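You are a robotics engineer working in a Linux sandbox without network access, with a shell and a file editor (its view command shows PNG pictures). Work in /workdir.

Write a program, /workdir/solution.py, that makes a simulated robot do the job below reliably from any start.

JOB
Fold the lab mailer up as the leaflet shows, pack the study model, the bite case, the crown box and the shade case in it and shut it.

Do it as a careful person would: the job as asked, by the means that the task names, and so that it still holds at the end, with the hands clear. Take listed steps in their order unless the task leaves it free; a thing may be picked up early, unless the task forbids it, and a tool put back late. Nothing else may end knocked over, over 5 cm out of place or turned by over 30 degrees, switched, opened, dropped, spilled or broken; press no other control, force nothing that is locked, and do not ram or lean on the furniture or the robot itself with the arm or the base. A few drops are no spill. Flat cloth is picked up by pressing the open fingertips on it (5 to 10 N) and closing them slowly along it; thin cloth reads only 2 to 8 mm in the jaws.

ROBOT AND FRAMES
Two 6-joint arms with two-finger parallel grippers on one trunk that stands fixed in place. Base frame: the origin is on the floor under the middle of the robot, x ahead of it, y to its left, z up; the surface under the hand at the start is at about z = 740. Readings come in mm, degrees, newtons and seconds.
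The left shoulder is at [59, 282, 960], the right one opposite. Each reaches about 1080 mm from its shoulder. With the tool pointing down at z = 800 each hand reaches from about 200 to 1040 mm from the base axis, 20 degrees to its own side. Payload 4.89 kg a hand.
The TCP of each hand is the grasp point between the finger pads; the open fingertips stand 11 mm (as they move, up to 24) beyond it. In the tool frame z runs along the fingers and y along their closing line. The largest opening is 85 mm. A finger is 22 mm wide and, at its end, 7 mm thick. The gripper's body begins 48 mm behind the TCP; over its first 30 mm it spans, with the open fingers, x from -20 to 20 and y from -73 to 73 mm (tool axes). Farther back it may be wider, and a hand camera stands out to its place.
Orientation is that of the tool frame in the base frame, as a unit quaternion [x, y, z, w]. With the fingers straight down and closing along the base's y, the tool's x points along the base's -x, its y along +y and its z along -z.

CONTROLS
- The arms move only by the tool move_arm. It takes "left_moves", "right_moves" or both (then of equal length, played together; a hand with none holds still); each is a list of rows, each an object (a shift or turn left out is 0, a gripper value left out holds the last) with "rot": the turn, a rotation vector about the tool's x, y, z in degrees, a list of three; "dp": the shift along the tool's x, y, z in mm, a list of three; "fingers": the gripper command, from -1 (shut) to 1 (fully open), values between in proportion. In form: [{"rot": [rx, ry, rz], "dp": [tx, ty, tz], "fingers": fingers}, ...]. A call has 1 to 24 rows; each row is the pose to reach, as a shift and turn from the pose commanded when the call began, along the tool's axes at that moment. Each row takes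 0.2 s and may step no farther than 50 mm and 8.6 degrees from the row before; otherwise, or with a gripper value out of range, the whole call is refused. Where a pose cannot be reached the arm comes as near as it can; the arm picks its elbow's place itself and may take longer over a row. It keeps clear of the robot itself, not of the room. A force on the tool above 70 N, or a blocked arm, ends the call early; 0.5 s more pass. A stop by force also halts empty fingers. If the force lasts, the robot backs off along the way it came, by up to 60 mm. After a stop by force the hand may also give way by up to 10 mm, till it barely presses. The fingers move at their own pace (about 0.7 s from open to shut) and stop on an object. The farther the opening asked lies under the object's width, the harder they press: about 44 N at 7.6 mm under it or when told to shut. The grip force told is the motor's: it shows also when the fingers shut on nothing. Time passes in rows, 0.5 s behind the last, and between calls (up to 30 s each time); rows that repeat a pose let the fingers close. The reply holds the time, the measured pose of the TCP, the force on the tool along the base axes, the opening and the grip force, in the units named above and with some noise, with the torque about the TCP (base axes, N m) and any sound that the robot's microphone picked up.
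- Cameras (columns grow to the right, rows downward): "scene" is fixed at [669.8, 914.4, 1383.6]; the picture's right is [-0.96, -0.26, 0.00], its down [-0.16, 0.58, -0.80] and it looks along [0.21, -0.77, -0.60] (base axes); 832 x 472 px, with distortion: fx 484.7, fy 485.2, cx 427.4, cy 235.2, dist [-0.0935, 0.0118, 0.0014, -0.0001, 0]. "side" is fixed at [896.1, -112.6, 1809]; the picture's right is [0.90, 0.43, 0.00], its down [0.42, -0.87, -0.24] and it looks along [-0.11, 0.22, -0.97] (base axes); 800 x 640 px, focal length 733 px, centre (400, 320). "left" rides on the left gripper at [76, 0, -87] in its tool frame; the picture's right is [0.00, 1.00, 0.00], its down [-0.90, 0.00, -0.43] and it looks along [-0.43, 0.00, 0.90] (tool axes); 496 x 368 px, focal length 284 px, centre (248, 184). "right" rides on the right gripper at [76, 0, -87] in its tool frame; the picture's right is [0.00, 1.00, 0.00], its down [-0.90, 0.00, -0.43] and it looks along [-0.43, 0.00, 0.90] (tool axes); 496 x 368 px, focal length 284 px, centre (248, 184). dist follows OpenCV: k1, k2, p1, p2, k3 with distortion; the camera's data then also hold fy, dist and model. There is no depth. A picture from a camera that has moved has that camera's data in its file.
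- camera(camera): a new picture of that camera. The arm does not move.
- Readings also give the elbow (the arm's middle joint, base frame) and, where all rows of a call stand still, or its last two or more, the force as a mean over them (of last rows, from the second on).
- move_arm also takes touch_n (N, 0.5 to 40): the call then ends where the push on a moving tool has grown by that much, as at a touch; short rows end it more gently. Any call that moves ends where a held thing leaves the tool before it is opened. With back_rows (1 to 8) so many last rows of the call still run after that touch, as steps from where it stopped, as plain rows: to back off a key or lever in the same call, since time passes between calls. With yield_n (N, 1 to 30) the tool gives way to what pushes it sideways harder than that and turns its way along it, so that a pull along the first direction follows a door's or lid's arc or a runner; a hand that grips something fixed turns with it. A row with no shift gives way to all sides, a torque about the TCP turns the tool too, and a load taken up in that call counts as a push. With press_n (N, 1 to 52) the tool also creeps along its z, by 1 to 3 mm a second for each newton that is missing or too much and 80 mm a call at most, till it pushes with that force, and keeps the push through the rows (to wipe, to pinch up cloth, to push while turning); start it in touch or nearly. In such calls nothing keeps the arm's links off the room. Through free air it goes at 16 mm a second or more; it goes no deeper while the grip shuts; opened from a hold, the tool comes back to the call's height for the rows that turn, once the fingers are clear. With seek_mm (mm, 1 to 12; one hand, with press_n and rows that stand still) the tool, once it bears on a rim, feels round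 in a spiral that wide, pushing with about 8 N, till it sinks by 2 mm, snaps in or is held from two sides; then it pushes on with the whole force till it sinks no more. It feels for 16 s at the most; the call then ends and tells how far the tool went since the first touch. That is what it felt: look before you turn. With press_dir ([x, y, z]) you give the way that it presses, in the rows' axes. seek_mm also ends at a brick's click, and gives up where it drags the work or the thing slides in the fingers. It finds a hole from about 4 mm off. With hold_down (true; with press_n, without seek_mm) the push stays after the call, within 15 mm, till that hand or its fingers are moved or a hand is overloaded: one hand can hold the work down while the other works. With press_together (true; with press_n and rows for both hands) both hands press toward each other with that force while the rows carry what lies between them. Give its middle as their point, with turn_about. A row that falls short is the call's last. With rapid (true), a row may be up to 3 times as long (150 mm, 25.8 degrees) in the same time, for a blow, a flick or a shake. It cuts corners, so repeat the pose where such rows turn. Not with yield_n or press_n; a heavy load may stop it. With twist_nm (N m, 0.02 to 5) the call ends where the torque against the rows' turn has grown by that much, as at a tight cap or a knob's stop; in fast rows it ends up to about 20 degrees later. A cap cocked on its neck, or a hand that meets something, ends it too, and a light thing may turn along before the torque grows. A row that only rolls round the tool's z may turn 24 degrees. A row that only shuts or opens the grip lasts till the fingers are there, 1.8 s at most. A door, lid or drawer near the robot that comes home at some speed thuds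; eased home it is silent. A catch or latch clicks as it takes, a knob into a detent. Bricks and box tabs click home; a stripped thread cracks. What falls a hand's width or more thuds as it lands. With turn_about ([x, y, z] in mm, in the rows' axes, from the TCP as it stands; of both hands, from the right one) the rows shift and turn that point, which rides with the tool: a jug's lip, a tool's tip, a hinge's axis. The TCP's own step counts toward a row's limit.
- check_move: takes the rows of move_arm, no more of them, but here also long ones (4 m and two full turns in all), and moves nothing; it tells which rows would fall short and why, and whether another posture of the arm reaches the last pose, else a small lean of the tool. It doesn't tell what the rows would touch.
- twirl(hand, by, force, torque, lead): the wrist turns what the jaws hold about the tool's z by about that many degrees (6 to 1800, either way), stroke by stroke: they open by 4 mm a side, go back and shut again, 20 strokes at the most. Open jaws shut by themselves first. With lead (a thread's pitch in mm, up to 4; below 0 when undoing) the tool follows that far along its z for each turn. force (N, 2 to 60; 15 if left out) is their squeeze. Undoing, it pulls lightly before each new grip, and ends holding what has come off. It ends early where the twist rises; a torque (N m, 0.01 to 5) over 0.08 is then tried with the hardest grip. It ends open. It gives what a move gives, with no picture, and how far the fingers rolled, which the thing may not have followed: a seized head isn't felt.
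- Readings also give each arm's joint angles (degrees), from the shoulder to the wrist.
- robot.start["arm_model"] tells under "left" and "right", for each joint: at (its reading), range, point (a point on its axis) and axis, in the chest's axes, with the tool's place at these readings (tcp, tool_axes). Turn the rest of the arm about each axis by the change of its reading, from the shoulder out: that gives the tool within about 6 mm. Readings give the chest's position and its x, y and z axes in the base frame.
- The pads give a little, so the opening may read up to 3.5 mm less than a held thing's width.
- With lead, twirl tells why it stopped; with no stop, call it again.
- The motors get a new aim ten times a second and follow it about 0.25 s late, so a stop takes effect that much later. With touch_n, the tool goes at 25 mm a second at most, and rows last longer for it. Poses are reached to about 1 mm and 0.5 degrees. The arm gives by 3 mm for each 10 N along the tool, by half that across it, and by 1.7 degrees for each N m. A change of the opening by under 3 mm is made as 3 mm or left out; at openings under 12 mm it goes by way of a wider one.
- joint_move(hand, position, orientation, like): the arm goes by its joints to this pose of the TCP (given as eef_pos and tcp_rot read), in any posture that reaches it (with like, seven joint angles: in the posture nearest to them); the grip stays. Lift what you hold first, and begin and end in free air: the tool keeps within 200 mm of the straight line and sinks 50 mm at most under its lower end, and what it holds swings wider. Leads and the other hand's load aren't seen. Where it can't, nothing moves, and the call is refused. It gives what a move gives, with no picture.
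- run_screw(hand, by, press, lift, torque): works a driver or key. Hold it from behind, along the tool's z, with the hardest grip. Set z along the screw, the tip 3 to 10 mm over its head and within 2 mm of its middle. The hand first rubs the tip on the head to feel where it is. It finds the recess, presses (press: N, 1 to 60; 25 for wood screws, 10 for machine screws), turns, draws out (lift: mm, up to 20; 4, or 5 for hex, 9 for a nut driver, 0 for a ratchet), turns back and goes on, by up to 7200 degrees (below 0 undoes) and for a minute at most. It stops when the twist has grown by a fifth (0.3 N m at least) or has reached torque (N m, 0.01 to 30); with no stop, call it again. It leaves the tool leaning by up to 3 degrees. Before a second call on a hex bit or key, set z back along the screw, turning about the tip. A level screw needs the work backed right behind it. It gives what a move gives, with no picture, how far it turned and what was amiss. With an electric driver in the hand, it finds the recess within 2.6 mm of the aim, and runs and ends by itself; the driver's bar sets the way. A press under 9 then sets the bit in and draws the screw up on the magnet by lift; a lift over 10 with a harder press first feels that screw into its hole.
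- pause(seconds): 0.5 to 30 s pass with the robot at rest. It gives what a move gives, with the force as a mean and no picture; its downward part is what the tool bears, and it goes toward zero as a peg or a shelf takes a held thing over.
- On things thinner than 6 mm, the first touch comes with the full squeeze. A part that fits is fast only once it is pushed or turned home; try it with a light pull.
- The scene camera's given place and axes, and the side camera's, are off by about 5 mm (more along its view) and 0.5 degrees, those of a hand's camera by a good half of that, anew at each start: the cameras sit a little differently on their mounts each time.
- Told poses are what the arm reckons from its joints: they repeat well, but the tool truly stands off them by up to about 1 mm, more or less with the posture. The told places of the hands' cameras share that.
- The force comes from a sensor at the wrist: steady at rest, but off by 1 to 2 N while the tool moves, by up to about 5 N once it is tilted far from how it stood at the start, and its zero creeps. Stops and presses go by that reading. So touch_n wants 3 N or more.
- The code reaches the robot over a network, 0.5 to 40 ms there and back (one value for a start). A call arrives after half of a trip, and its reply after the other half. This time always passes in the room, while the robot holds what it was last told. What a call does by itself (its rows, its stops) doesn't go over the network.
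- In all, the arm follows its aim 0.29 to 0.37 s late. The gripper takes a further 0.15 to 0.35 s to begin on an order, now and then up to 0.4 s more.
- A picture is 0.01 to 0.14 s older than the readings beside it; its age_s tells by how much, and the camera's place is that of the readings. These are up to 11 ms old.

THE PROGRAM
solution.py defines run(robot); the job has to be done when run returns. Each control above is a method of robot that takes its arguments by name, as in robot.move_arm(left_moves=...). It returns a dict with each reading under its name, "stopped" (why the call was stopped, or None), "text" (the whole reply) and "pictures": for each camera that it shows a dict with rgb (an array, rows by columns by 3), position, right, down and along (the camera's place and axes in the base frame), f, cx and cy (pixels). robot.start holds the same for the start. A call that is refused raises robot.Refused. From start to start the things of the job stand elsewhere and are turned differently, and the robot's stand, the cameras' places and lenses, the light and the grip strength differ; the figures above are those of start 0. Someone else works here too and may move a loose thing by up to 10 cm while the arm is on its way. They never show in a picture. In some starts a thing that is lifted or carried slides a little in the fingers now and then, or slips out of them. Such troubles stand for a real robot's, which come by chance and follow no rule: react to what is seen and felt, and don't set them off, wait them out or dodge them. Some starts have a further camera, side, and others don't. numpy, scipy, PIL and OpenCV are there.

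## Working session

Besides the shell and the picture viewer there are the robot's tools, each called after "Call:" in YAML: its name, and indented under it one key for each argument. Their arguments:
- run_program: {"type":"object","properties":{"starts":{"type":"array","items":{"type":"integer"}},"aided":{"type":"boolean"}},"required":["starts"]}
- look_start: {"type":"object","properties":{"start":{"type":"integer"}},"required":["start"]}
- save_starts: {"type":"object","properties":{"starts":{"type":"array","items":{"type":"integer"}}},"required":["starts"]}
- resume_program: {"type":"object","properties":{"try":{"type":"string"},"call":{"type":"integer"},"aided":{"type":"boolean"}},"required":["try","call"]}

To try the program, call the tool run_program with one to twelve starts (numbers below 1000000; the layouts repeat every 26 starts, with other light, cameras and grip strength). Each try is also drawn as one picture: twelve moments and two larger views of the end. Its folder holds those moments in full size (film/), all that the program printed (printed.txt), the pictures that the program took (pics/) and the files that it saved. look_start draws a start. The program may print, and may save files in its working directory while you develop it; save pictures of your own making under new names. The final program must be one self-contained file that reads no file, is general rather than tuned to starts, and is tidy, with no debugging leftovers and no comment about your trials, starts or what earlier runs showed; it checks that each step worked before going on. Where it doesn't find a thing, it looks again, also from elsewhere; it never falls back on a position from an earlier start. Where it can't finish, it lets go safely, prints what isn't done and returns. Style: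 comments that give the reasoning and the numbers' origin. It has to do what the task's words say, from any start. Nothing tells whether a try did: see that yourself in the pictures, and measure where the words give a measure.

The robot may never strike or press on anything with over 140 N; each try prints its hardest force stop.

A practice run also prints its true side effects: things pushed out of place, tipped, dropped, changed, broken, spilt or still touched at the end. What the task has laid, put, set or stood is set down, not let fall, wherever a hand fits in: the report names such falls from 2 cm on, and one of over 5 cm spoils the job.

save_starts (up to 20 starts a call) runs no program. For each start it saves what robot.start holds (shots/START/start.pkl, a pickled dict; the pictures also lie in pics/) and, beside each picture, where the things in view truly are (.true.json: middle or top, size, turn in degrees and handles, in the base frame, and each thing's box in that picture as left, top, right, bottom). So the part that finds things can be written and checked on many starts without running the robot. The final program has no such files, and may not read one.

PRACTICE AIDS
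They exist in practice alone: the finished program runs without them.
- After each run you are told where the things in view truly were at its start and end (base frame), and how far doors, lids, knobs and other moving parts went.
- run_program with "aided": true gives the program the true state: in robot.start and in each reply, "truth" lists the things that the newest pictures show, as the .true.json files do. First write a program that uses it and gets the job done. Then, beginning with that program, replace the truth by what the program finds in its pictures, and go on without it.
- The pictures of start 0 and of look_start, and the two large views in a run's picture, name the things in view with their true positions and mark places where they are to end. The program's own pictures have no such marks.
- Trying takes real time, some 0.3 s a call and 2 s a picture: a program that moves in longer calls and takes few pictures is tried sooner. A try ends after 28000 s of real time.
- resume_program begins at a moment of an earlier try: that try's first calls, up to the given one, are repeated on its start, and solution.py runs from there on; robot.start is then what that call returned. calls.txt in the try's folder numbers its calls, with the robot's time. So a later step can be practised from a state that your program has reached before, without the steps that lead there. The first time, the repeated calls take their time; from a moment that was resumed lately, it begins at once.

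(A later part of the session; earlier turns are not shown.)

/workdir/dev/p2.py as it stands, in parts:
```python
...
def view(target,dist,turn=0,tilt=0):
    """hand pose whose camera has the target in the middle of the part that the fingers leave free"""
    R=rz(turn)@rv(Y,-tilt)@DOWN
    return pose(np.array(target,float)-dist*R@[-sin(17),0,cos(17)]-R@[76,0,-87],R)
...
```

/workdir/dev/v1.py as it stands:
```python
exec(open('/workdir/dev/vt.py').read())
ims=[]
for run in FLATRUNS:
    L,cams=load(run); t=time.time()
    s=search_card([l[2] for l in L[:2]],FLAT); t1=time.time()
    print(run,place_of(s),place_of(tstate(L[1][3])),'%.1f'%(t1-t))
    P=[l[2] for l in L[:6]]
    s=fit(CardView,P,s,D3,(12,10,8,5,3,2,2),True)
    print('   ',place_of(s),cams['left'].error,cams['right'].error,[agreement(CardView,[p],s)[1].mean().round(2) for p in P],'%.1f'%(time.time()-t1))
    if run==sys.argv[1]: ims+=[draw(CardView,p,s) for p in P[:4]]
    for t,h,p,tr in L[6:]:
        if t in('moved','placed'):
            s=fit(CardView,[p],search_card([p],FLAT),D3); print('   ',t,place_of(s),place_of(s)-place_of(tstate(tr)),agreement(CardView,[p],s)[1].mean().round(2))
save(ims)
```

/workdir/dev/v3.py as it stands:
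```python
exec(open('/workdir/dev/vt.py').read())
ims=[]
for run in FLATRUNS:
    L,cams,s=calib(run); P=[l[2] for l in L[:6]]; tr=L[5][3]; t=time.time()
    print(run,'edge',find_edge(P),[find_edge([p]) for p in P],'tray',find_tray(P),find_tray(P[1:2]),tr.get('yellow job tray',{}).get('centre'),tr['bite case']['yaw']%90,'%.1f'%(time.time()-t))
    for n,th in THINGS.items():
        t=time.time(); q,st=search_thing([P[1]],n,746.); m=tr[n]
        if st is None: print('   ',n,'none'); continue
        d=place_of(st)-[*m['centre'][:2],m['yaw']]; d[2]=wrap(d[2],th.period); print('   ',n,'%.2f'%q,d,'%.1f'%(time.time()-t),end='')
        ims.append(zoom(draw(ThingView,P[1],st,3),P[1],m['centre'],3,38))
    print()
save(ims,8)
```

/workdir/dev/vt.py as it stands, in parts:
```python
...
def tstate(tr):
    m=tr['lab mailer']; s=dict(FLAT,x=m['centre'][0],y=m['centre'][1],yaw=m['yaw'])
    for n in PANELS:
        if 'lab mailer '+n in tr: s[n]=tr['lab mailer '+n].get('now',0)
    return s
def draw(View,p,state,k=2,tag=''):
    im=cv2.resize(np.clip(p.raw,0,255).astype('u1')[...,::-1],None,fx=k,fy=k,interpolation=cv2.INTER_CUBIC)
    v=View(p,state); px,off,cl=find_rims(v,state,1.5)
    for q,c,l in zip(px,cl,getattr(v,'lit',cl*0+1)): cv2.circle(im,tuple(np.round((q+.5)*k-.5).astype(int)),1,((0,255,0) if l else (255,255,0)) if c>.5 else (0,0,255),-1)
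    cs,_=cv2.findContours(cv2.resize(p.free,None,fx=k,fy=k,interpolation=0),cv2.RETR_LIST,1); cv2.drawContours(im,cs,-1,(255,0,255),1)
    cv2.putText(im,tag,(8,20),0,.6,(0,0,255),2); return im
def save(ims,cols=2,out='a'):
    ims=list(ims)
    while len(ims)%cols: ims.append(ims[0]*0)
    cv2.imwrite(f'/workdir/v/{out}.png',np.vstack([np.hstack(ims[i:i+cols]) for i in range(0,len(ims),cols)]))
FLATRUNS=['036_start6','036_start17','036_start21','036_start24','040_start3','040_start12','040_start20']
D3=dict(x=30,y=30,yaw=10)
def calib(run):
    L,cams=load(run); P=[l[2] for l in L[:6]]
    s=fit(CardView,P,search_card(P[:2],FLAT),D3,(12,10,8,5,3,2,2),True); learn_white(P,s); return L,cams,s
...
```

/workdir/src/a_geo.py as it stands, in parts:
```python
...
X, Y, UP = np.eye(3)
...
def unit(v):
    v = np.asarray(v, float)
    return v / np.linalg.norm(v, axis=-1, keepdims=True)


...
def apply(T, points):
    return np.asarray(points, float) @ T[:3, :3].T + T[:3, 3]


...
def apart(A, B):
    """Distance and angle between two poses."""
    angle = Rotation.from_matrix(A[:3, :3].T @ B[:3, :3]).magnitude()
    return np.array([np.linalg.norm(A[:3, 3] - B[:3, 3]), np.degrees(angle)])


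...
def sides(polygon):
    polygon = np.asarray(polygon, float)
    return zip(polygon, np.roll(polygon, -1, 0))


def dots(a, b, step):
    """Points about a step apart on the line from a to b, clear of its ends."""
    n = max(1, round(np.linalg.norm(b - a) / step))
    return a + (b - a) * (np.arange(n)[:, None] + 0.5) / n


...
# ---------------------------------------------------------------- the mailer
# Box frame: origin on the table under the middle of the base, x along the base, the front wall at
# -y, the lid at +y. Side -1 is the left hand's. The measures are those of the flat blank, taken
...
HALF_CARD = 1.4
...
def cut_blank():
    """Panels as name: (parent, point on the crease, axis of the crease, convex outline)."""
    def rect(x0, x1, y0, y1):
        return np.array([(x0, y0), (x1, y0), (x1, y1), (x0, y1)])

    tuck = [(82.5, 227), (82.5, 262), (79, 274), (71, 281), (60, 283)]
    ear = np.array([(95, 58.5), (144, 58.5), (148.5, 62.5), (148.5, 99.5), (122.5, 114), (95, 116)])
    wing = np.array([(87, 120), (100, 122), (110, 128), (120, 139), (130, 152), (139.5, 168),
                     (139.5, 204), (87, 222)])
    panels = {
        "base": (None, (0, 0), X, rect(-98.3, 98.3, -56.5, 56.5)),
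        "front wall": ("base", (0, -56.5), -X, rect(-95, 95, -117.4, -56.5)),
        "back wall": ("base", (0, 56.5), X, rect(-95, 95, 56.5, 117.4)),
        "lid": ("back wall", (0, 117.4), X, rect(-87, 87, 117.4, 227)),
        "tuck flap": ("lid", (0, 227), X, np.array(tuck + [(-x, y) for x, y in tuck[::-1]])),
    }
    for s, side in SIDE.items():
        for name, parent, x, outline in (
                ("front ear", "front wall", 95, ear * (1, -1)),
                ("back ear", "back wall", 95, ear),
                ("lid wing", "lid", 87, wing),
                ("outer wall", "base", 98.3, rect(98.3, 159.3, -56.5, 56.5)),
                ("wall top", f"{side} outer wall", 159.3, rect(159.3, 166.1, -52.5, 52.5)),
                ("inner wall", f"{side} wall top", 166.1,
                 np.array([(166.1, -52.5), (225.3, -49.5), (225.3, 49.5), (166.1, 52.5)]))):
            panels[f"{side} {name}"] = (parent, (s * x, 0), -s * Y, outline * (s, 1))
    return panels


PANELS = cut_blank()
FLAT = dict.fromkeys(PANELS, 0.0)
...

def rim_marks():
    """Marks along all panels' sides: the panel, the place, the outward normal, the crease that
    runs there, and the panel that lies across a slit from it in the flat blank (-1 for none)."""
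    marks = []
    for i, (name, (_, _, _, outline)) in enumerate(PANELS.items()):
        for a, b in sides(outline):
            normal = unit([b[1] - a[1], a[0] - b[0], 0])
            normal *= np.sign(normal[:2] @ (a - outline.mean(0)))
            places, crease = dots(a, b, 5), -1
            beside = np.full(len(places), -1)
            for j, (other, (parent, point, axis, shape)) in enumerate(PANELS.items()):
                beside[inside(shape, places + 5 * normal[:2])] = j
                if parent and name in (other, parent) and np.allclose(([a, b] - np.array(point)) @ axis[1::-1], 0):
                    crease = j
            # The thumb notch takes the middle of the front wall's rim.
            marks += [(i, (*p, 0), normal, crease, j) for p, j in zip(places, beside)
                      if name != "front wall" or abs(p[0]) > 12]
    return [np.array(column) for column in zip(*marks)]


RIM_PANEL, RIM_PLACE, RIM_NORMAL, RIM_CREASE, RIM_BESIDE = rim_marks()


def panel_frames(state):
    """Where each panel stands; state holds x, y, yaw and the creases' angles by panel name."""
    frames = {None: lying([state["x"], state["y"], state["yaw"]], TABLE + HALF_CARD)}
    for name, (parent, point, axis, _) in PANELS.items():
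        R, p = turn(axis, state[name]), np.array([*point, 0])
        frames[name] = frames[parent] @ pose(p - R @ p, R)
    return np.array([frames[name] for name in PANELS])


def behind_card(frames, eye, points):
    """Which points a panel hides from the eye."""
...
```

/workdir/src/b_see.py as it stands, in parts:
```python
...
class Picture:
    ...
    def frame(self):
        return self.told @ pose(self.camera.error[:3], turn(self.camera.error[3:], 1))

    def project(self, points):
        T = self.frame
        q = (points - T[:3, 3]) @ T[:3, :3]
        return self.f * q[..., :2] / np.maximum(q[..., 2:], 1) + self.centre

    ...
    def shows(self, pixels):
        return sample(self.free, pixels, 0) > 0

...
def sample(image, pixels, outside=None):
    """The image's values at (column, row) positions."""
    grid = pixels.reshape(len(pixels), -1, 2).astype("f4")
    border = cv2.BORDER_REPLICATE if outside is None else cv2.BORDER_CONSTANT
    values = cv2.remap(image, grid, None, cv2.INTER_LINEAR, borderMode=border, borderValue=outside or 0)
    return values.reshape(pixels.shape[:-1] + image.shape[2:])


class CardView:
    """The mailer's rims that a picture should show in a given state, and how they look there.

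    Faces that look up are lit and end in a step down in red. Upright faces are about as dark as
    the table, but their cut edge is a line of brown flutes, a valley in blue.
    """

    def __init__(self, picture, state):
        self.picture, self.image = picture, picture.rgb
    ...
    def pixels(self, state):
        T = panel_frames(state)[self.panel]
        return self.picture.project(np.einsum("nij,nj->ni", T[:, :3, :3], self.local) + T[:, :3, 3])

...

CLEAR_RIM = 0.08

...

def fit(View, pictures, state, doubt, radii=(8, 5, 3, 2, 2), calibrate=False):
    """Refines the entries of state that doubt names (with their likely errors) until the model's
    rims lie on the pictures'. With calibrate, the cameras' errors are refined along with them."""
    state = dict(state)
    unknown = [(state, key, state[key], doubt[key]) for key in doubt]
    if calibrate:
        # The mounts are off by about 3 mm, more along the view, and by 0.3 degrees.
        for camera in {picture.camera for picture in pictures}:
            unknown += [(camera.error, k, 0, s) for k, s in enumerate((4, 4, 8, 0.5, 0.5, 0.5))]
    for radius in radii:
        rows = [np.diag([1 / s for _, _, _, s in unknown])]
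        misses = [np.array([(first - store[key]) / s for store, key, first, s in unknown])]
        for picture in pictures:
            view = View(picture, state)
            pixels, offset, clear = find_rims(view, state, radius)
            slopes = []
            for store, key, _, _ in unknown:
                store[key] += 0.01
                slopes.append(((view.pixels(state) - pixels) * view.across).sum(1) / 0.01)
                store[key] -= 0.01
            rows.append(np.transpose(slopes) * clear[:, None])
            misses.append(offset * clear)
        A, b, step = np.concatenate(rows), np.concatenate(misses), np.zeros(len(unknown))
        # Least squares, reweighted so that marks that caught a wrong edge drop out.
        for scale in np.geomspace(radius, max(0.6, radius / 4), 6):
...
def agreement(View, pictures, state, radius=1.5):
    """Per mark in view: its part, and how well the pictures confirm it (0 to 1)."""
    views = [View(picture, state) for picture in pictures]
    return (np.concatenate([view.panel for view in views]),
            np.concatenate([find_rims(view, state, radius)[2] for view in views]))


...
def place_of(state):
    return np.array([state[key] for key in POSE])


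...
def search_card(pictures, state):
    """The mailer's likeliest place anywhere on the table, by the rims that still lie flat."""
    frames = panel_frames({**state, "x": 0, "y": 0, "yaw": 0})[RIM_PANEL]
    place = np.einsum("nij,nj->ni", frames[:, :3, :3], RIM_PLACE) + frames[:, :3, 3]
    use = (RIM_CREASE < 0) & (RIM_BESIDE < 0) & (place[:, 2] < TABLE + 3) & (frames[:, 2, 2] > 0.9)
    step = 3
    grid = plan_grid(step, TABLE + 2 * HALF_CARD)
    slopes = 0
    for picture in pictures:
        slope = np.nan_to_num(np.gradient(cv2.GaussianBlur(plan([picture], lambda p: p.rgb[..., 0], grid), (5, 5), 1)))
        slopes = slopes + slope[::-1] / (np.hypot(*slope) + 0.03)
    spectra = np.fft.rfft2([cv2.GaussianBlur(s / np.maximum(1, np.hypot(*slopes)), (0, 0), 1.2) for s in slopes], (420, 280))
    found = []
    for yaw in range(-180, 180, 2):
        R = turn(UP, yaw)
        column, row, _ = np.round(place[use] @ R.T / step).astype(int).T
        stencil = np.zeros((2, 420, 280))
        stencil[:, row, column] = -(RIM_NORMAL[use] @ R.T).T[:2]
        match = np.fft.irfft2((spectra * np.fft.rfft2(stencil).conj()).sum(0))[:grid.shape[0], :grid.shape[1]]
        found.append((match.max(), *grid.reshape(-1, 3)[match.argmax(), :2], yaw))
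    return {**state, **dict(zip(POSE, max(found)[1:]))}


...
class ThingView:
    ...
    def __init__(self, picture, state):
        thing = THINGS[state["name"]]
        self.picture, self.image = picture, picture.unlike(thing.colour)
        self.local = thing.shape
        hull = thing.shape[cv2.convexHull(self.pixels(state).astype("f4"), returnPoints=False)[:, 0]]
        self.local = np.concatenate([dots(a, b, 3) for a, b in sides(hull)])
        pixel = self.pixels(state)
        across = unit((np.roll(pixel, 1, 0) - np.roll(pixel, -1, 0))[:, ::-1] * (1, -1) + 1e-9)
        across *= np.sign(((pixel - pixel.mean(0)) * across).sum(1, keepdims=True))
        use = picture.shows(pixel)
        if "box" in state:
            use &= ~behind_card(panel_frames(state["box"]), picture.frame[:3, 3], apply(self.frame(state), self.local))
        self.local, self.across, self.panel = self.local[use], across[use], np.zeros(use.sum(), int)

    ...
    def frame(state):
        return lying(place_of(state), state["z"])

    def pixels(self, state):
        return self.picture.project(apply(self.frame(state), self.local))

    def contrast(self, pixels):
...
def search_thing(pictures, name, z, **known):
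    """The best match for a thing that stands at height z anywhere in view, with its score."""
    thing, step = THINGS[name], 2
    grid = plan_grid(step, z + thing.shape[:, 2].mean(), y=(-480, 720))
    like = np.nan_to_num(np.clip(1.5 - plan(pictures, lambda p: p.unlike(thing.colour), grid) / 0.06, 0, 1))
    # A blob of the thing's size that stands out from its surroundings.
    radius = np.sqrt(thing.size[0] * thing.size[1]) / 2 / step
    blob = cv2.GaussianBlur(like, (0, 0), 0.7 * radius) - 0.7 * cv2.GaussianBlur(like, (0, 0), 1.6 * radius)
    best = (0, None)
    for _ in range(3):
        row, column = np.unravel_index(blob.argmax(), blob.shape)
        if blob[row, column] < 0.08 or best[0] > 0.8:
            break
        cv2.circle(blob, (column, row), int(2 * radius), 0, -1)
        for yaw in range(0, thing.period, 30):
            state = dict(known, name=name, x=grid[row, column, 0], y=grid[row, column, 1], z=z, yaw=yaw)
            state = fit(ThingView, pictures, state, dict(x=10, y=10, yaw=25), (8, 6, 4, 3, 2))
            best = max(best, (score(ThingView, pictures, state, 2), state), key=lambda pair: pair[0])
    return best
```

View /workdir/v/a.png

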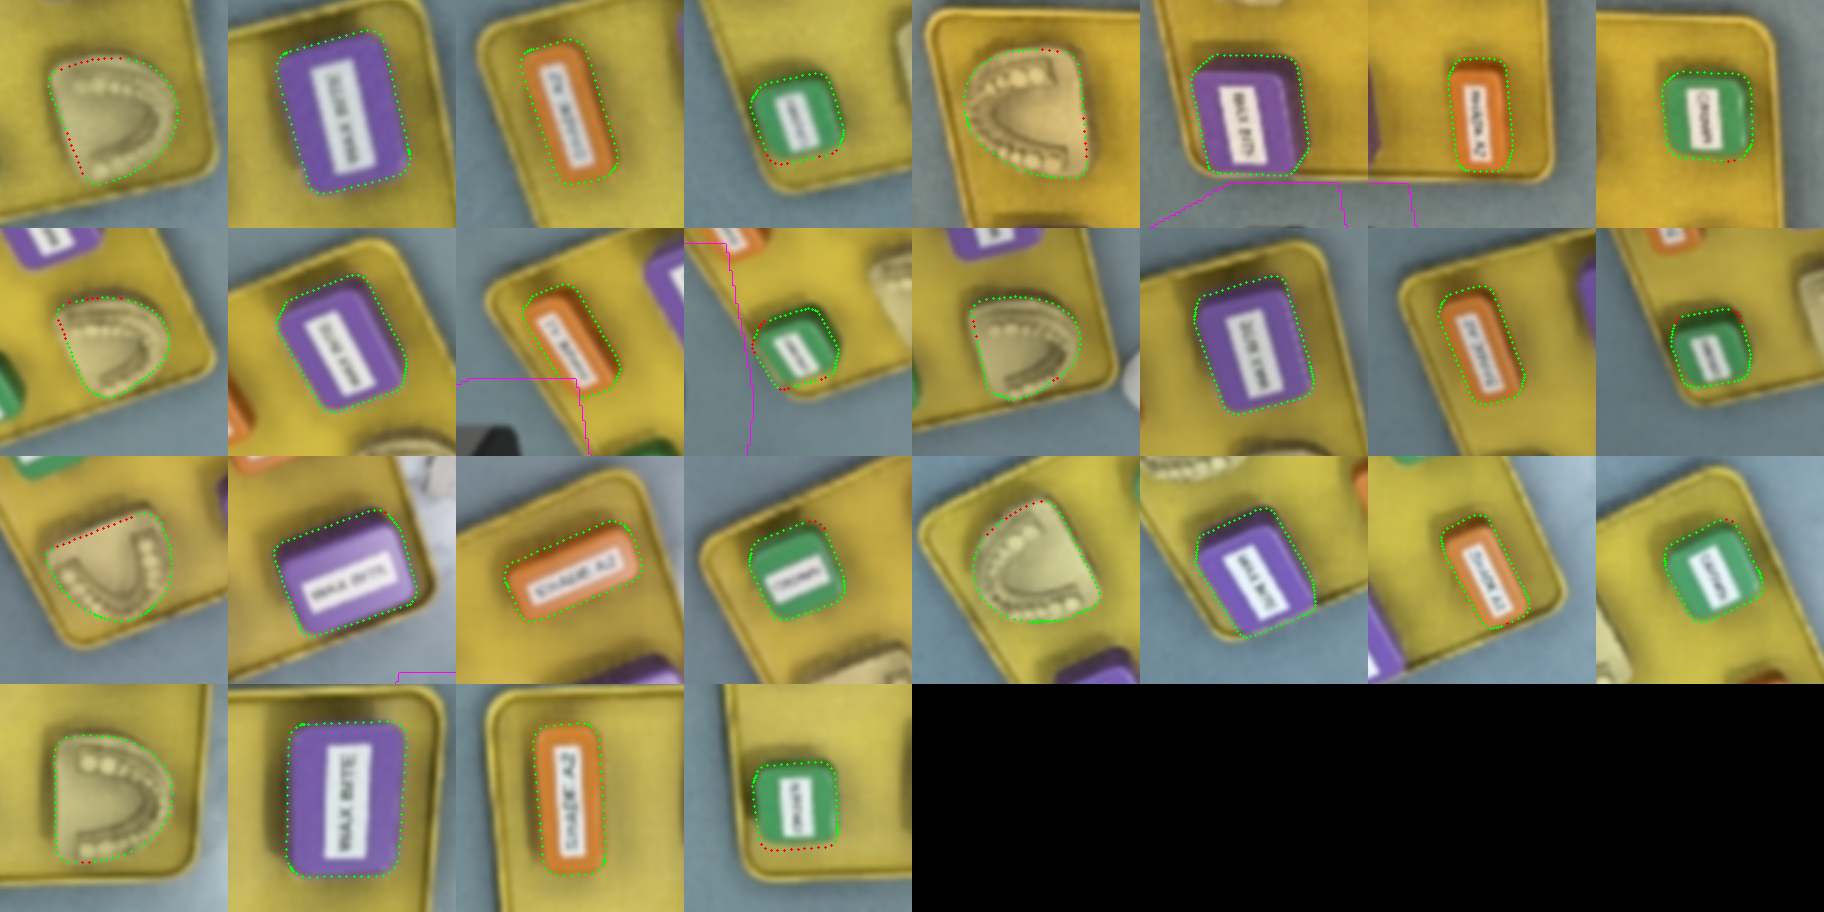

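```bash
cd /workdir; python - <<'E'
s=open('src/b_see.py').read()
s=s.replace('''        self.local = thing.shape
        hull = thing.shape[cv2.convexHull(self.pixels(state).astype("f4"), returnPoints=False)[:, 0]]
        self.local = np.concatenate([dots(a, b, 3) for a, b in sides(hull)])
        pixel = self.pixels(state)
''','''        corners = picture.project(apply(self.frame(state), thing.shape)).astype("f4")
        hull = cv2.convexHull(corners, returnPoints=False)[:, 0]
        hull = np.append(hull, hull[0])
        way = np.append(0, np.linalg.norm(np.diff(corners[hull], axis=0), axis=1).cumsum())
        self.local = np.transpose([np.interp(np.arange(60) * way[-1] / 60, way, c) for c in thing.shape[hull].T])
        pixel = picture.project(apply(self.frame(state), self.local))
''')
s=s.replace('''        return self.picture.project(apply(self.frame(state), self.local))
''','''        """Blur spreads a colour over the outline by a pixel or so; swell allows for that."""
        return self.picture.project(apply(self.frame(state), self.local)) + state["swell"] * self.across
''')
s=s.replace('z=z, yaw=yaw)','z=z, yaw=yaw, swell=0)').replace("dict(x=10, y=10, yaw=25), (8, 6, 4, 3, 2))","dict(x=10, y=10, yaw=40, swell=0.4), (8, 6, 5, 4, 3, 2))")
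s+='''

def family(name):
    """Indices of a panel and of all that hang on it."""
    names = [name]
    for other, (parent, *_) in PANELS.items():
        names += [other] * (parent in names)
    return [list(PANELS).index(n) for n in names]


def sweep(pictures, state, name, angles):
    """The angle of one crease at which its panels fit the pictures best."""
    def merit(angle):
        panel, clear = agreement(CardView, pictures, {**state, name: angle}, 2)
        return (clear[np.isin(panel, family(name))] - 0.3).sum()

    return {**state, name: max(angles, key=merit)}
'''
open('src/b_see.py','w').write(s)
E
python dev/v3.py | grep study
cat > dev/v4.py <<'E'
exec(open('/workdir/dev/vt.py').read())
ims=[]; ab=lambda n:''.join(w[0] for w in n.split()).upper() if ' ' in n else n
EARS=[f'{s} {w} ear' for s in('left','right') for w in('front','back')]
for run in FLATRUNS[4:]:
    L,cams,s=calib(run)
    s=fit(CardView,[L[7][2]] if L[7][0]=='placed' else [L[8][2]],tstate(L[8][3])|FLAT,D3)
    for i in range(len(L)):
        t,h,p,tr=L[i]
        if t not in('back','walls','ears') or L[i-1][0]==t: continue
        for P in([p],[p,L[i+1][2]]):
            t0=time.time(); new={'back':['back wall'],'walls':['front wall'],'ears':['back wall','front wall']+EARS}[t]
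            e=dict(s,**{n:85 for n in new}); e=fit(CardView,P,e,dict(x=10,y=10,yaw=4),(8,5,3))
            for n in new: e=sweep(P,e,n,range(0,125,3))
            free=[n for n in PANELS if e[n]>20]
            e=fit(CardView,P,e,dict(x=5,y=5,yaw=2,**{n:8 for n in free}),(4,3,2,2)); T=tstate(tr)
            pn,cl=agreement(CardView,P,e)
            print(run,t,place_of(e)-place_of(T),' '.join(f'{ab(n)}={e[n]:.0f}/{T[n]:.0f}({cl[pn==list(PANELS).index(n)].sum():.0f}/{(pn==list(PANELS).index(n)).sum()})' for n in free),'%.2f %.1fs'%(cl.mean(),time.time()-t0))
        s=e
        if run==sys.argv[1]: ims+=[draw(CardView,q,e,2,t) for q in P]
save(ims[2:],2)
E
python dev/v4.py 040_start3
```

```text
    study model 0.92 [-0.28  1.    0.09] 0.1    bite case 0.92 [-0.63  0.18 -0.17] 0.1    shade case 0.92 [-0.85 -0.06 -1.26] 0.1    crown box 0.92 [ 0.48 -0.71  1.59] 0.1
    study model 0.92 [-1.21 -1.14  0.75] 0.1    bite case 0.92 [-0.42 -1.64 -1.08] 0.1    shade case 0.92 [-0.08 -0.95 -0.11] 0.1    crown box 0.92 [-0.63 -1.09  0.74] 0.1
    study model 0.89 [-1.93  0.09 -3.36] 0.1    bite case 0.92 [ 0.24  0.12 -1.59] 0.1    shade case 0.92 [-0.91  0.45 -2.5 ] 0.1    crown box 0.92 [ 1.32 -0.17 -0.88] 0.1
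    study model 0.91 [ 0.25  0.04 -0.28] 0.1    bite case 0.92 [ 0.7  -0.41  0.46] 0.1    shade case 0.92 [ 1.43 -0.88  0.79] 0.1    crown box 0.92 [ 2.89 -0.59  1.35] 0.1
    study model 0.83 [0.13 0.35 0.06] 0.1    bite case 0.91 [ 0.28 -0.01 -1.01] 0.1    shade case 0.92 [-0.23  0.06 -1.5 ] 0.1    crown box 0.92 [-0.4  -1.16 -1.89] 0.1
    study model 0.92 [-0.38  0.17  0.19] 0.1    bite case 0.92 [ 0.98  0.05 -0.76] 0.1    shade case 0.88 [ 0.22  0.64 -0.42] 0.1    crown box 0.92 [-0.29  0.64  1.11] 0.1
    study model 0.92 [ 0.41 -0.63 -0.08] 0.1    bite case 0.92 [-0.1  -0.02 -1.03] 0.1    shade case 0.91 [ 0.41 -0.46 -0.73] 0.1    crown box 0.92 [ 1.16 -1.35  5.27] 0.1
040_start3 back [ 0.13  0.04 -0.34] BW=84/83(0/0) 0.80 0.2s
040_start3 back [ 0.18  0.34 -0.49] BW=84/83(0/0) 0.73 0.3s
040_start3 walls [-2.18  0.15 -0.58] FW=85/84(19/34) BW=80/81(0/0) 0.57 0.2s
040_start3 walls [-1.12  0.05 -0.58] FW=84/84(47/68) BW=81/81(0/0) 0.69 0.3s
040_start3 ears [-2.85 -0.46  0.36] FW=94/77(18/34) BW=90/75(0/0) LFE=92/92(6/12) LBE=95/92(4/12) RFE=89/90(9/12) RBE=95/93(11/12) 0.58 0.9s
040_start3 ears [ 0.89 -0.4   0.34] FW=75/77(45/68) BW=77/75(0/0) LFE=90/92(16/24) LBE=92/92(29/38) RFE=91/90(12/12) RBE=93/93(17/19) 0.71 1.8s
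040_start12 back [-0.23  0.41  0.73] BW=84/83(0/0) 0.78 0.2s
040_start12 back [-0.2   0.26  0.54] BW=84/83(0/0) 0.77 0.3s
040_start12 walls [-1.52  0.43  0.45] FW=85/84(17/34) BW=80/82(0/0) 0.55 0.2s
040_start12 walls [1.56 0.2  0.44] FW=82/84(43/68) BW=83/82(0/0) 0.67 0.3s
040_start12 ears [-1.19  0.06  0.39] FW=79/78(17/34) BW=120/73(0/0) LFE=120/92(2/4) LBE=48/92(0/0) RFE=125/90(2/4) RBE=39/92(0/1) 0.54 0.9s
040_start12 ears [-1.26 -0.03  0.38] FW=79/78(42/68) BW=120/73(0/0) LFE=92/92(14/15) LBE=91/92(1/6) RFE=83/90(3/3) RBE=45/92(1/2) 0.55 1.9s
040_start20 back [ 0.5  -0.08  0.74] BW=84/83(0/0) 0.76 0.2s
040_start20 back [0.56 0.28 0.52] BW=84/83(0/0) 0.74 0.3s
040_start20 walls [-1.5  -0.48  0.35] FW=85/84(16/34) BW=80/82(0/0) 0.53 0.2s
040_start20 walls [ 1.36 -0.72  0.4 ] FW=82/84(40/68) BW=83/82(0/0) 0.65 0.3s
040_start20 ears [-1.93  0.26  0.29] FW=79/78(17/34) BW=120/76(0/0) LFE=117/91(1/3) LBE=48/93(0/0) RFE=79/91(2/3) RBE=45/92(0/1) 0.53 0.9s
040_start20 ears [-1.86  0.37  0.33] FW=79/78(41/68) BW=76/76(0/0) LFE=91/91(18/24) LBE=96/93(15/38) RFE=91/91(12/12) RBE=93/92(16/19) 0.68 1.8s
```

View /workdir/v/a.png

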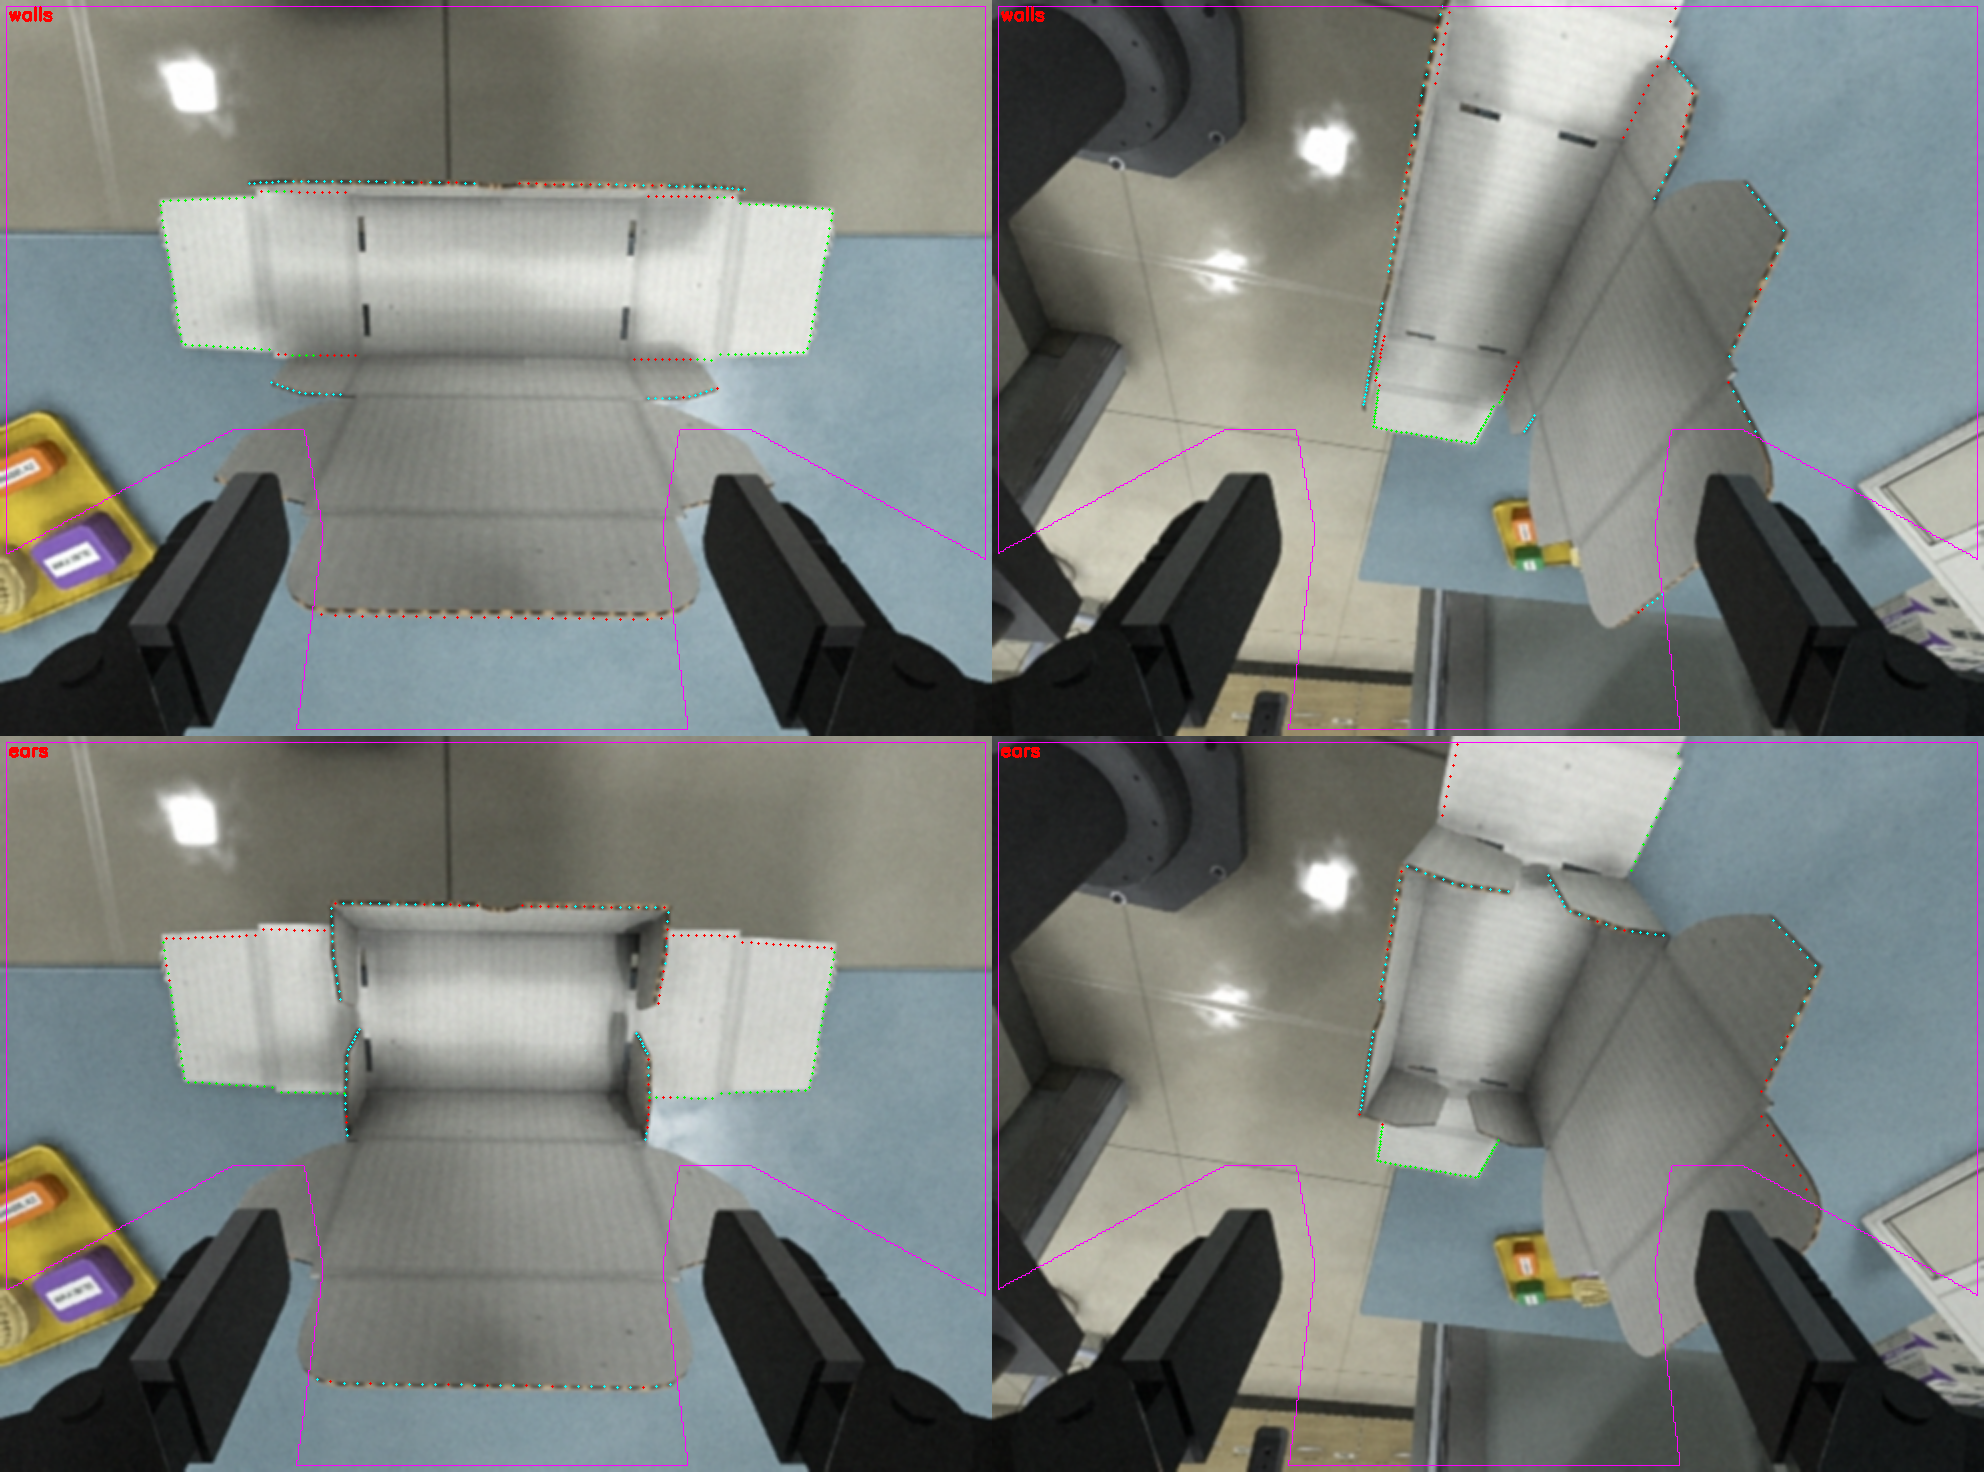

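```bash
cd /workdir; python - <<'E'
s=open('src/a_geo.py').read()
a=s.index('def rim_marks():'); b=s.index('def panel_frames')
s=s[:a]+'''def rim_marks():
    """Marks along all panels' sides: the panel, the place, the outward normal, and the crease that
    runs there (-1 on a cut edge)."""
    marks = []
    for i, (name, (_, _, _, outline)) in enumerate(PANELS.items()):
        for a, b in sides(outline):
            normal = unit([b[1] - a[1], a[0] - b[0], 0])
            normal *= np.sign(normal[:2] @ (a - outline.mean(0)))
            crease = -1
            for j, (other, (parent, point, axis, _)) in enumerate(PANELS.items()):
                if parent and name in (other, parent) and np.allclose(np.subtract([a, b], point) @ axis[1::-1], 0):
                    crease = j
            # The thumb notch takes the middle of the front wall's rim.
            marks += [(i, (*p, 0), normal, crease) for p in dots(a, b, 5) if name != "front wall" or abs(p[0]) > 12]
    return [np.array(column) for column in zip(*marks)]


RIM_PANEL, RIM_PLACE, RIM_NORMAL, RIM_CREASE = rim_marks()


'''+s[b:]
open('src/a_geo.py','w').write(s)
s=open('src/b_see.py').read()
s=s.replace(" & (RIM_BESIDE < 0)","")
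a=s.index('class CardView:'); b=s.index('CLEAR_RIM = ')
s=s[:a]+'''def each(frames, points):
    return np.einsum("nij,nj->ni", frames[:, :3, :3], points)


class CardView:
    """The mailer's rims that a picture should show in a given state, and how they look there.

    Faces that look up are lit and end in a step down in red. Upright faces are about as dark as
    the table, but their cut edge is a line of brown and black flutes: a valley in blue.
    """

    def __init__(self, picture, state):
        self.picture, self.image = picture, picture.rgb
        frames, eye = panel_frames(state), picture.frame[:3, 3]
        T, is_cut = frames[RIM_PANEL], RIM_CREASE < 0
        place, out, face = each(T, RIM_PLACE) + T[:, :3, 3], each(T, RIM_NORMAL), T[:, :3, 2]
        sight = unit(eye - place)
        facing = (face * sight).sum(1)
        lit = (np.sign(facing) * face[:, 2] > 0.6) & (abs(facing) > 0.25)
        # A lit face is followed along its own rim, a cut edge along its middle. The outside of a
        # crease stands half a card beyond its axis.
        offset = HALF_CARD * ((np.sign(facing) * lit)[:, None] * UP + ~is_cut[:, None] * RIM_NORMAL)
        place += each(T, offset)
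        pixel = picture.project(place)
        run = picture.project(place + np.cross(out, face)) - pixel
        across = unit(run[:, ::-1] * (1, -1) + 1e-9)
        across *= np.sign(((picture.project(place + out) - pixel) * across).sum(1, keepdims=True))
        band = 2 * HALF_CARD * abs(((picture.project(place + face) - pixel) * across).sum(1))
        bend = np.array([state[name] for name in PANELS])[RIM_CREASE]
        # A lit cut edge makes no step where more card lies behind it.
        use = lit & is_cut & ~behind_card(frames, eye, eye + 2 * (place + 5 * out - eye))
        use |= lit & ~is_cut & (bend > 60) & (facing < 0)
        use |= ~lit & is_cut & ((out * sight).sum(1) > 0) & (band > 1.2)
        use &= picture.shows(pixel) & (np.linalg.norm(run, axis=1) > 0.25) & ~behind_card(frames, eye, place)
        self.panel, self.local, self.lit = RIM_PANEL[use], (RIM_PLACE + offset)[use], lit[use]
        self.across, self.run, self.band = across[use], run[use], band[use]

    def pixels(self, state):
        T = panel_frames(state)[self.panel]
        return self.picture.project(each(T, self.local) + T[:, :3, 3])

    def contrast(self, pixels):
        """How much the picture looks like each mark's rim at these positions (marks x offsets x 2)."""
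        gap = (np.where(self.lit, 0, self.band / 2) + 1.3)[:, None, None] * self.across[:, None]
        # Three samples along the rim even out the flutes, which are about 8 mm apart.
        inner, middle, outer = (sum(sample(self.image, pixels + k * gap + j * self.run[:, None]) / 3
                                    for j in (-2.7, 0, 2.7)) for k in (-1, 0, 1))
        step = (inner - outer)[..., 0] / (inner[..., 0] + 0.2)
        beside = (0.75 * np.minimum(inner, outer) + 0.25 * np.maximum(inner, outer))[..., 2]
        return np.where(self.lit[:, None], step, (beside - middle[..., 2]) / (beside + 0.2))


'''+s[b:]
s=s.replace('place = np.einsum("nij,nj->ni", frames[:, :3, :3], RIM_PLACE) + frames[:, :3, 3]','place = each(frames, RIM_PLACE) + frames[:, :3, 3]')
s=s.replace('''def fit(View, pictures, state, doubt, radii=(8, 5, 3, 2, 2), calibrate=False):''','''def fit(View, pictures, state, doubt, radii=(8, 5, 3, 2, 2), calibrate=False, parts=None):''')
s=s.replace('''            slopes = []
            for store''','''            if parts is not None:
                clear *= np.isin(view.panel, parts)
            slopes = []
            for store''')
open('src/b_see.py','w').write(s)
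E
cat > dev/v4.py <<'E'
exec(open('/workdir/dev/vt.py').read())
ims=[]; ab=lambda n:''.join(w[0] for w in n.split()).upper() if ' ' in n else n
EARS=[f'{s} {w} ear' for s in('left','right') for w in('front','back')]
for run in FLATRUNS[4:]:
    L,cams,s=calib(run)
    s=fit(CardView,[L[7][2]] if L[7][0]=='placed' else [L[8][2]],tstate(L[8][3])|FLAT,D3)
    for i in range(len(L)):
        t,h,p,tr=L[i]
        if t not in('back','walls','ears') or L[i-1][0]==t: continue
        for P in([p],[p,L[i+1][2]]):
            t0=time.time(); new={'back':['back wall'],'walls':['back wall','front wall'],'ears':['back wall','front wall']+EARS}[t]
            e=dict(s,**{n:85 for n in new}); e=fit(CardView,P,e,dict(x=10,y=10,yaw=4),(8,5,3,2),parts=family('left outer wall')+family('right outer wall'))
            for n in new: e=sweep(P,e,n,range(50,110,1) if n=='back wall' else range(0,125,3))
            free=[n for n in PANELS if e[n]>20]
            e=fit(CardView,P,e,dict(x=1,y=1,yaw=.5,lid=1,**{n:4 for n in free}),(3,2,2)); T=tstate(tr)
            pn,cl=agreement(CardView,P,e)
            print(run,t,place_of(e)-place_of(T),' '.join(f'{ab(n)}={e[n]:.0f}/{T[n]:.0f}({cl[pn==list(PANELS).index(n)].sum():.0f}/{(pn==list(PANELS).index(n)).sum()})' for n in free+['lid']),'%.2f %.1fs'%(cl.mean(),time.time()-t0))
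        s=e
        if run==sys.argv[1]: ims+=[draw(CardView,q,e,2,t) for q in P]
save(ims[2:],2)
E
python dev/v4.py 040_start12; python dev/v1.py x | grep -v moved | cut -c1-100
```

```text
040_start3 back [-0.17 -0.02 -0.44] BW=83/83(0/0) lid=1/0(0/0) 0.93 0.4s
040_start3 back [-0.14  0.16 -0.7 ] BW=83/83(0/0) lid=1/0(0/0) 0.79 0.7s
040_start3 walls [-2.11  0.15 -0.62] FW=85/84(26/34) BW=80/81(0/0) lid=2/0(0/0) 0.83 0.6s
040_start3 walls [-1.91  0.36 -0.62] FW=85/84(56/68) BW=80/81(0/0) lid=3/0(0/0) 0.80 1.1s
040_start3 ears [-2.8  -0.36  0.31] FW=78/77(27/34) BW=74/75(0/0) LFE=92/92(11/12) LBE=94/92(18/19) RFE=90/90(12/12) RBE=94/93(18/19) lid=3/0(0/0) 0.77 1.5s
040_start3 ears [-2.63 -0.27  0.32] FW=79/77(58/68) BW=74/75(0/0) LFE=92/92(22/24) LBE=91/92(32/38) RFE=90/90(17/18) RBE=94/93(24/25) lid=3/0(0/0) 0.76 2.9s
040_start12 back [-0.47  0.59  0.62] BW=83/83(0/0) lid=1/0(0/0) 0.93 0.4s
040_start12 back [-0.72  0.03  0.33] BW=83/83(0/0) lid=1/0(0/0) 0.83 0.7s
040_start12 walls [-1.42  0.57  0.41] FW=85/84(26/34) BW=80/82(0/0) lid=2/0(0/0) 0.83 0.5s
040_start12 walls [-1.31  0.3   0.41] FW=85/84(56/68) BW=80/82(0/0) lid=3/0(0/0) 0.84 1.1s
040_start12 ears [-1.2  -0.11  0.37] FW=93/78(19/34) BW=71/73(0/0) LFE=91/92(9/12) LBE=94/92(18/19) RFE=89/90(10/12) RBE=93/92(18/19) lid=3/0(0/0) 0.74 1.5s
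040_start12 ears [-1.28 -0.33  0.35] FW=79/78(55/68) BW=72/73(0/0) LFE=91/92(23/24) LBE=93/92(36/38) RFE=91/90(17/18) RBE=93/92(24/25) lid=2/0(0/0) 0.81 3.0s
040_start20 back [ 0.3  -0.01  0.66] BW=83/83(0/0) lid=1/0(0/0) 0.86 0.4s
040_start20 back [0.39 0.03 0.41] BW=83/83(0/0) lid=1/0(0/0) 0.84 0.7s
040_start20 walls [-1.41 -0.48  0.34] FW=85/84(22/34) BW=80/82(0/0) lid=2/0(0/0) 0.79 0.6s
040_start20 walls [-1.37 -0.63  0.37] FW=85/84(50/68) BW=80/82(0/0) lid=2/0(0/0) 0.82 1.2s
040_start20 ears [-1.87  0.13  0.29] FW=79/78(25/34) BW=74/76(0/0) LFE=92/91(11/12) LBE=95/93(17/19) RFE=91/91(12/12) RBE=93/92(18/19) lid=3/0(0/0) 0.77 1.2s
040_start20 ears [-1.87  0.15  0.31] FW=79/78(53/68) BW=74/76(0/0) LFE=91/91(23/24) LBE=94/93(26/38) RFE=91/91(17/18) RBE=93/92(23/25) lid=2/0(0/0) 0.77 2.7s
036_start6 [867. 158.  38.] [867. 160.  38.] 0.3
    [866.58 159.21  37.95] [-0.42 -0.3  -1.18  0.02  0.19  0.23] [ 2.98 -3.26 -2.11 -0.06 -0.15 -0.1
    placed [636.19 259.07 -89.88] [-0.81  0.07  0.12] 0.79
036_start17 [759.  89. -76.] [754.  88. -76.] 0.4
    [754.06  87.76 -75.68] [-2.36 -2.98 -2.86  0.15  0.03  0.48] [ 0.65  1.8   0.75  0.22 -0.14  0.5
    placed [633.72 257.46 -89.95] [-0.28 -0.54  0.05] 0.95
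036_start21 [864. 191.  54.] [861. 190.  54.] 0.3
    [861.71 190.09  53.46] [ 0.83 -0.58 -1.06  0.13 -0.24  0.68] [ 2.93 -1.25  4.79  0.06  0.2   0.1
    placed [638.3  261.35 -90.31] [ 0.3   1.35 -0.31] 0.97
036_start24 [ 789.  158. -134.] [ 784.  154. -134.] 0.3
    [ 784.05  154.24 -133.59] [-0.55 -3.87 -0.76  0.23 -0.36 -0.43] [-1.35 -0.88  1.85 -0.15  0.02 -
    placed [640.47 257.96 -89.77] [-0.53 -1.04  0.23] 0.82
040_start3 [ 768.  209. -100.] [ 766.  206. -100.] 0.5
    [765.18 206.27 -99.96] [-0.12 -1.45  7.04  0.13 -0.08  0.08] [ 0.5  -3.54  0.97 -0.17 -0.17 -0.0
    placed [599.43 258.71 -89.93] [-1.57 -0.29  0.07] 0.92
040_start12 [810. 242.  32.] [811. 243.  32.] 0.4
    [811.87 243.07  32.19] [-0.72  1.63 -2.98 -0.05 -0.01 -0.01] [ 2.    1.24 -0.19  0.06 -0.03  0.1
    placed [600.69 258.94 -89.75] [-0.31 -0.06  0.25] 0.9
040_start20 [732. 200. -86.] [733. 200. -85.] 0.4
    [732.49 200.12 -84.89] [-0.22 -1.    0.31 -0.02  0.12  0.17] [-1.63  3.37 -4.72 -0.21 -0.01  0.2
    placed [600.82 260.87 -90.13] [-0.18 -0.13 -0.13] 0.93Traceback (most recent call last):
  File "/workdir/dev/v1.py", line 14, in <module>
    save(ims)
    ~~~~^^^^^
  File "<string>", line 25, in save
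    return _nx.concatenate(arrs, 0, dtype=dtype, casting=casting)
           ~~~~~~~~~~~~~~~^^^^^^^^^^^^^^^^^^^^^^^^^^^^^^^^^^^^^^^
ValueError: need at least one array to concatenate
```

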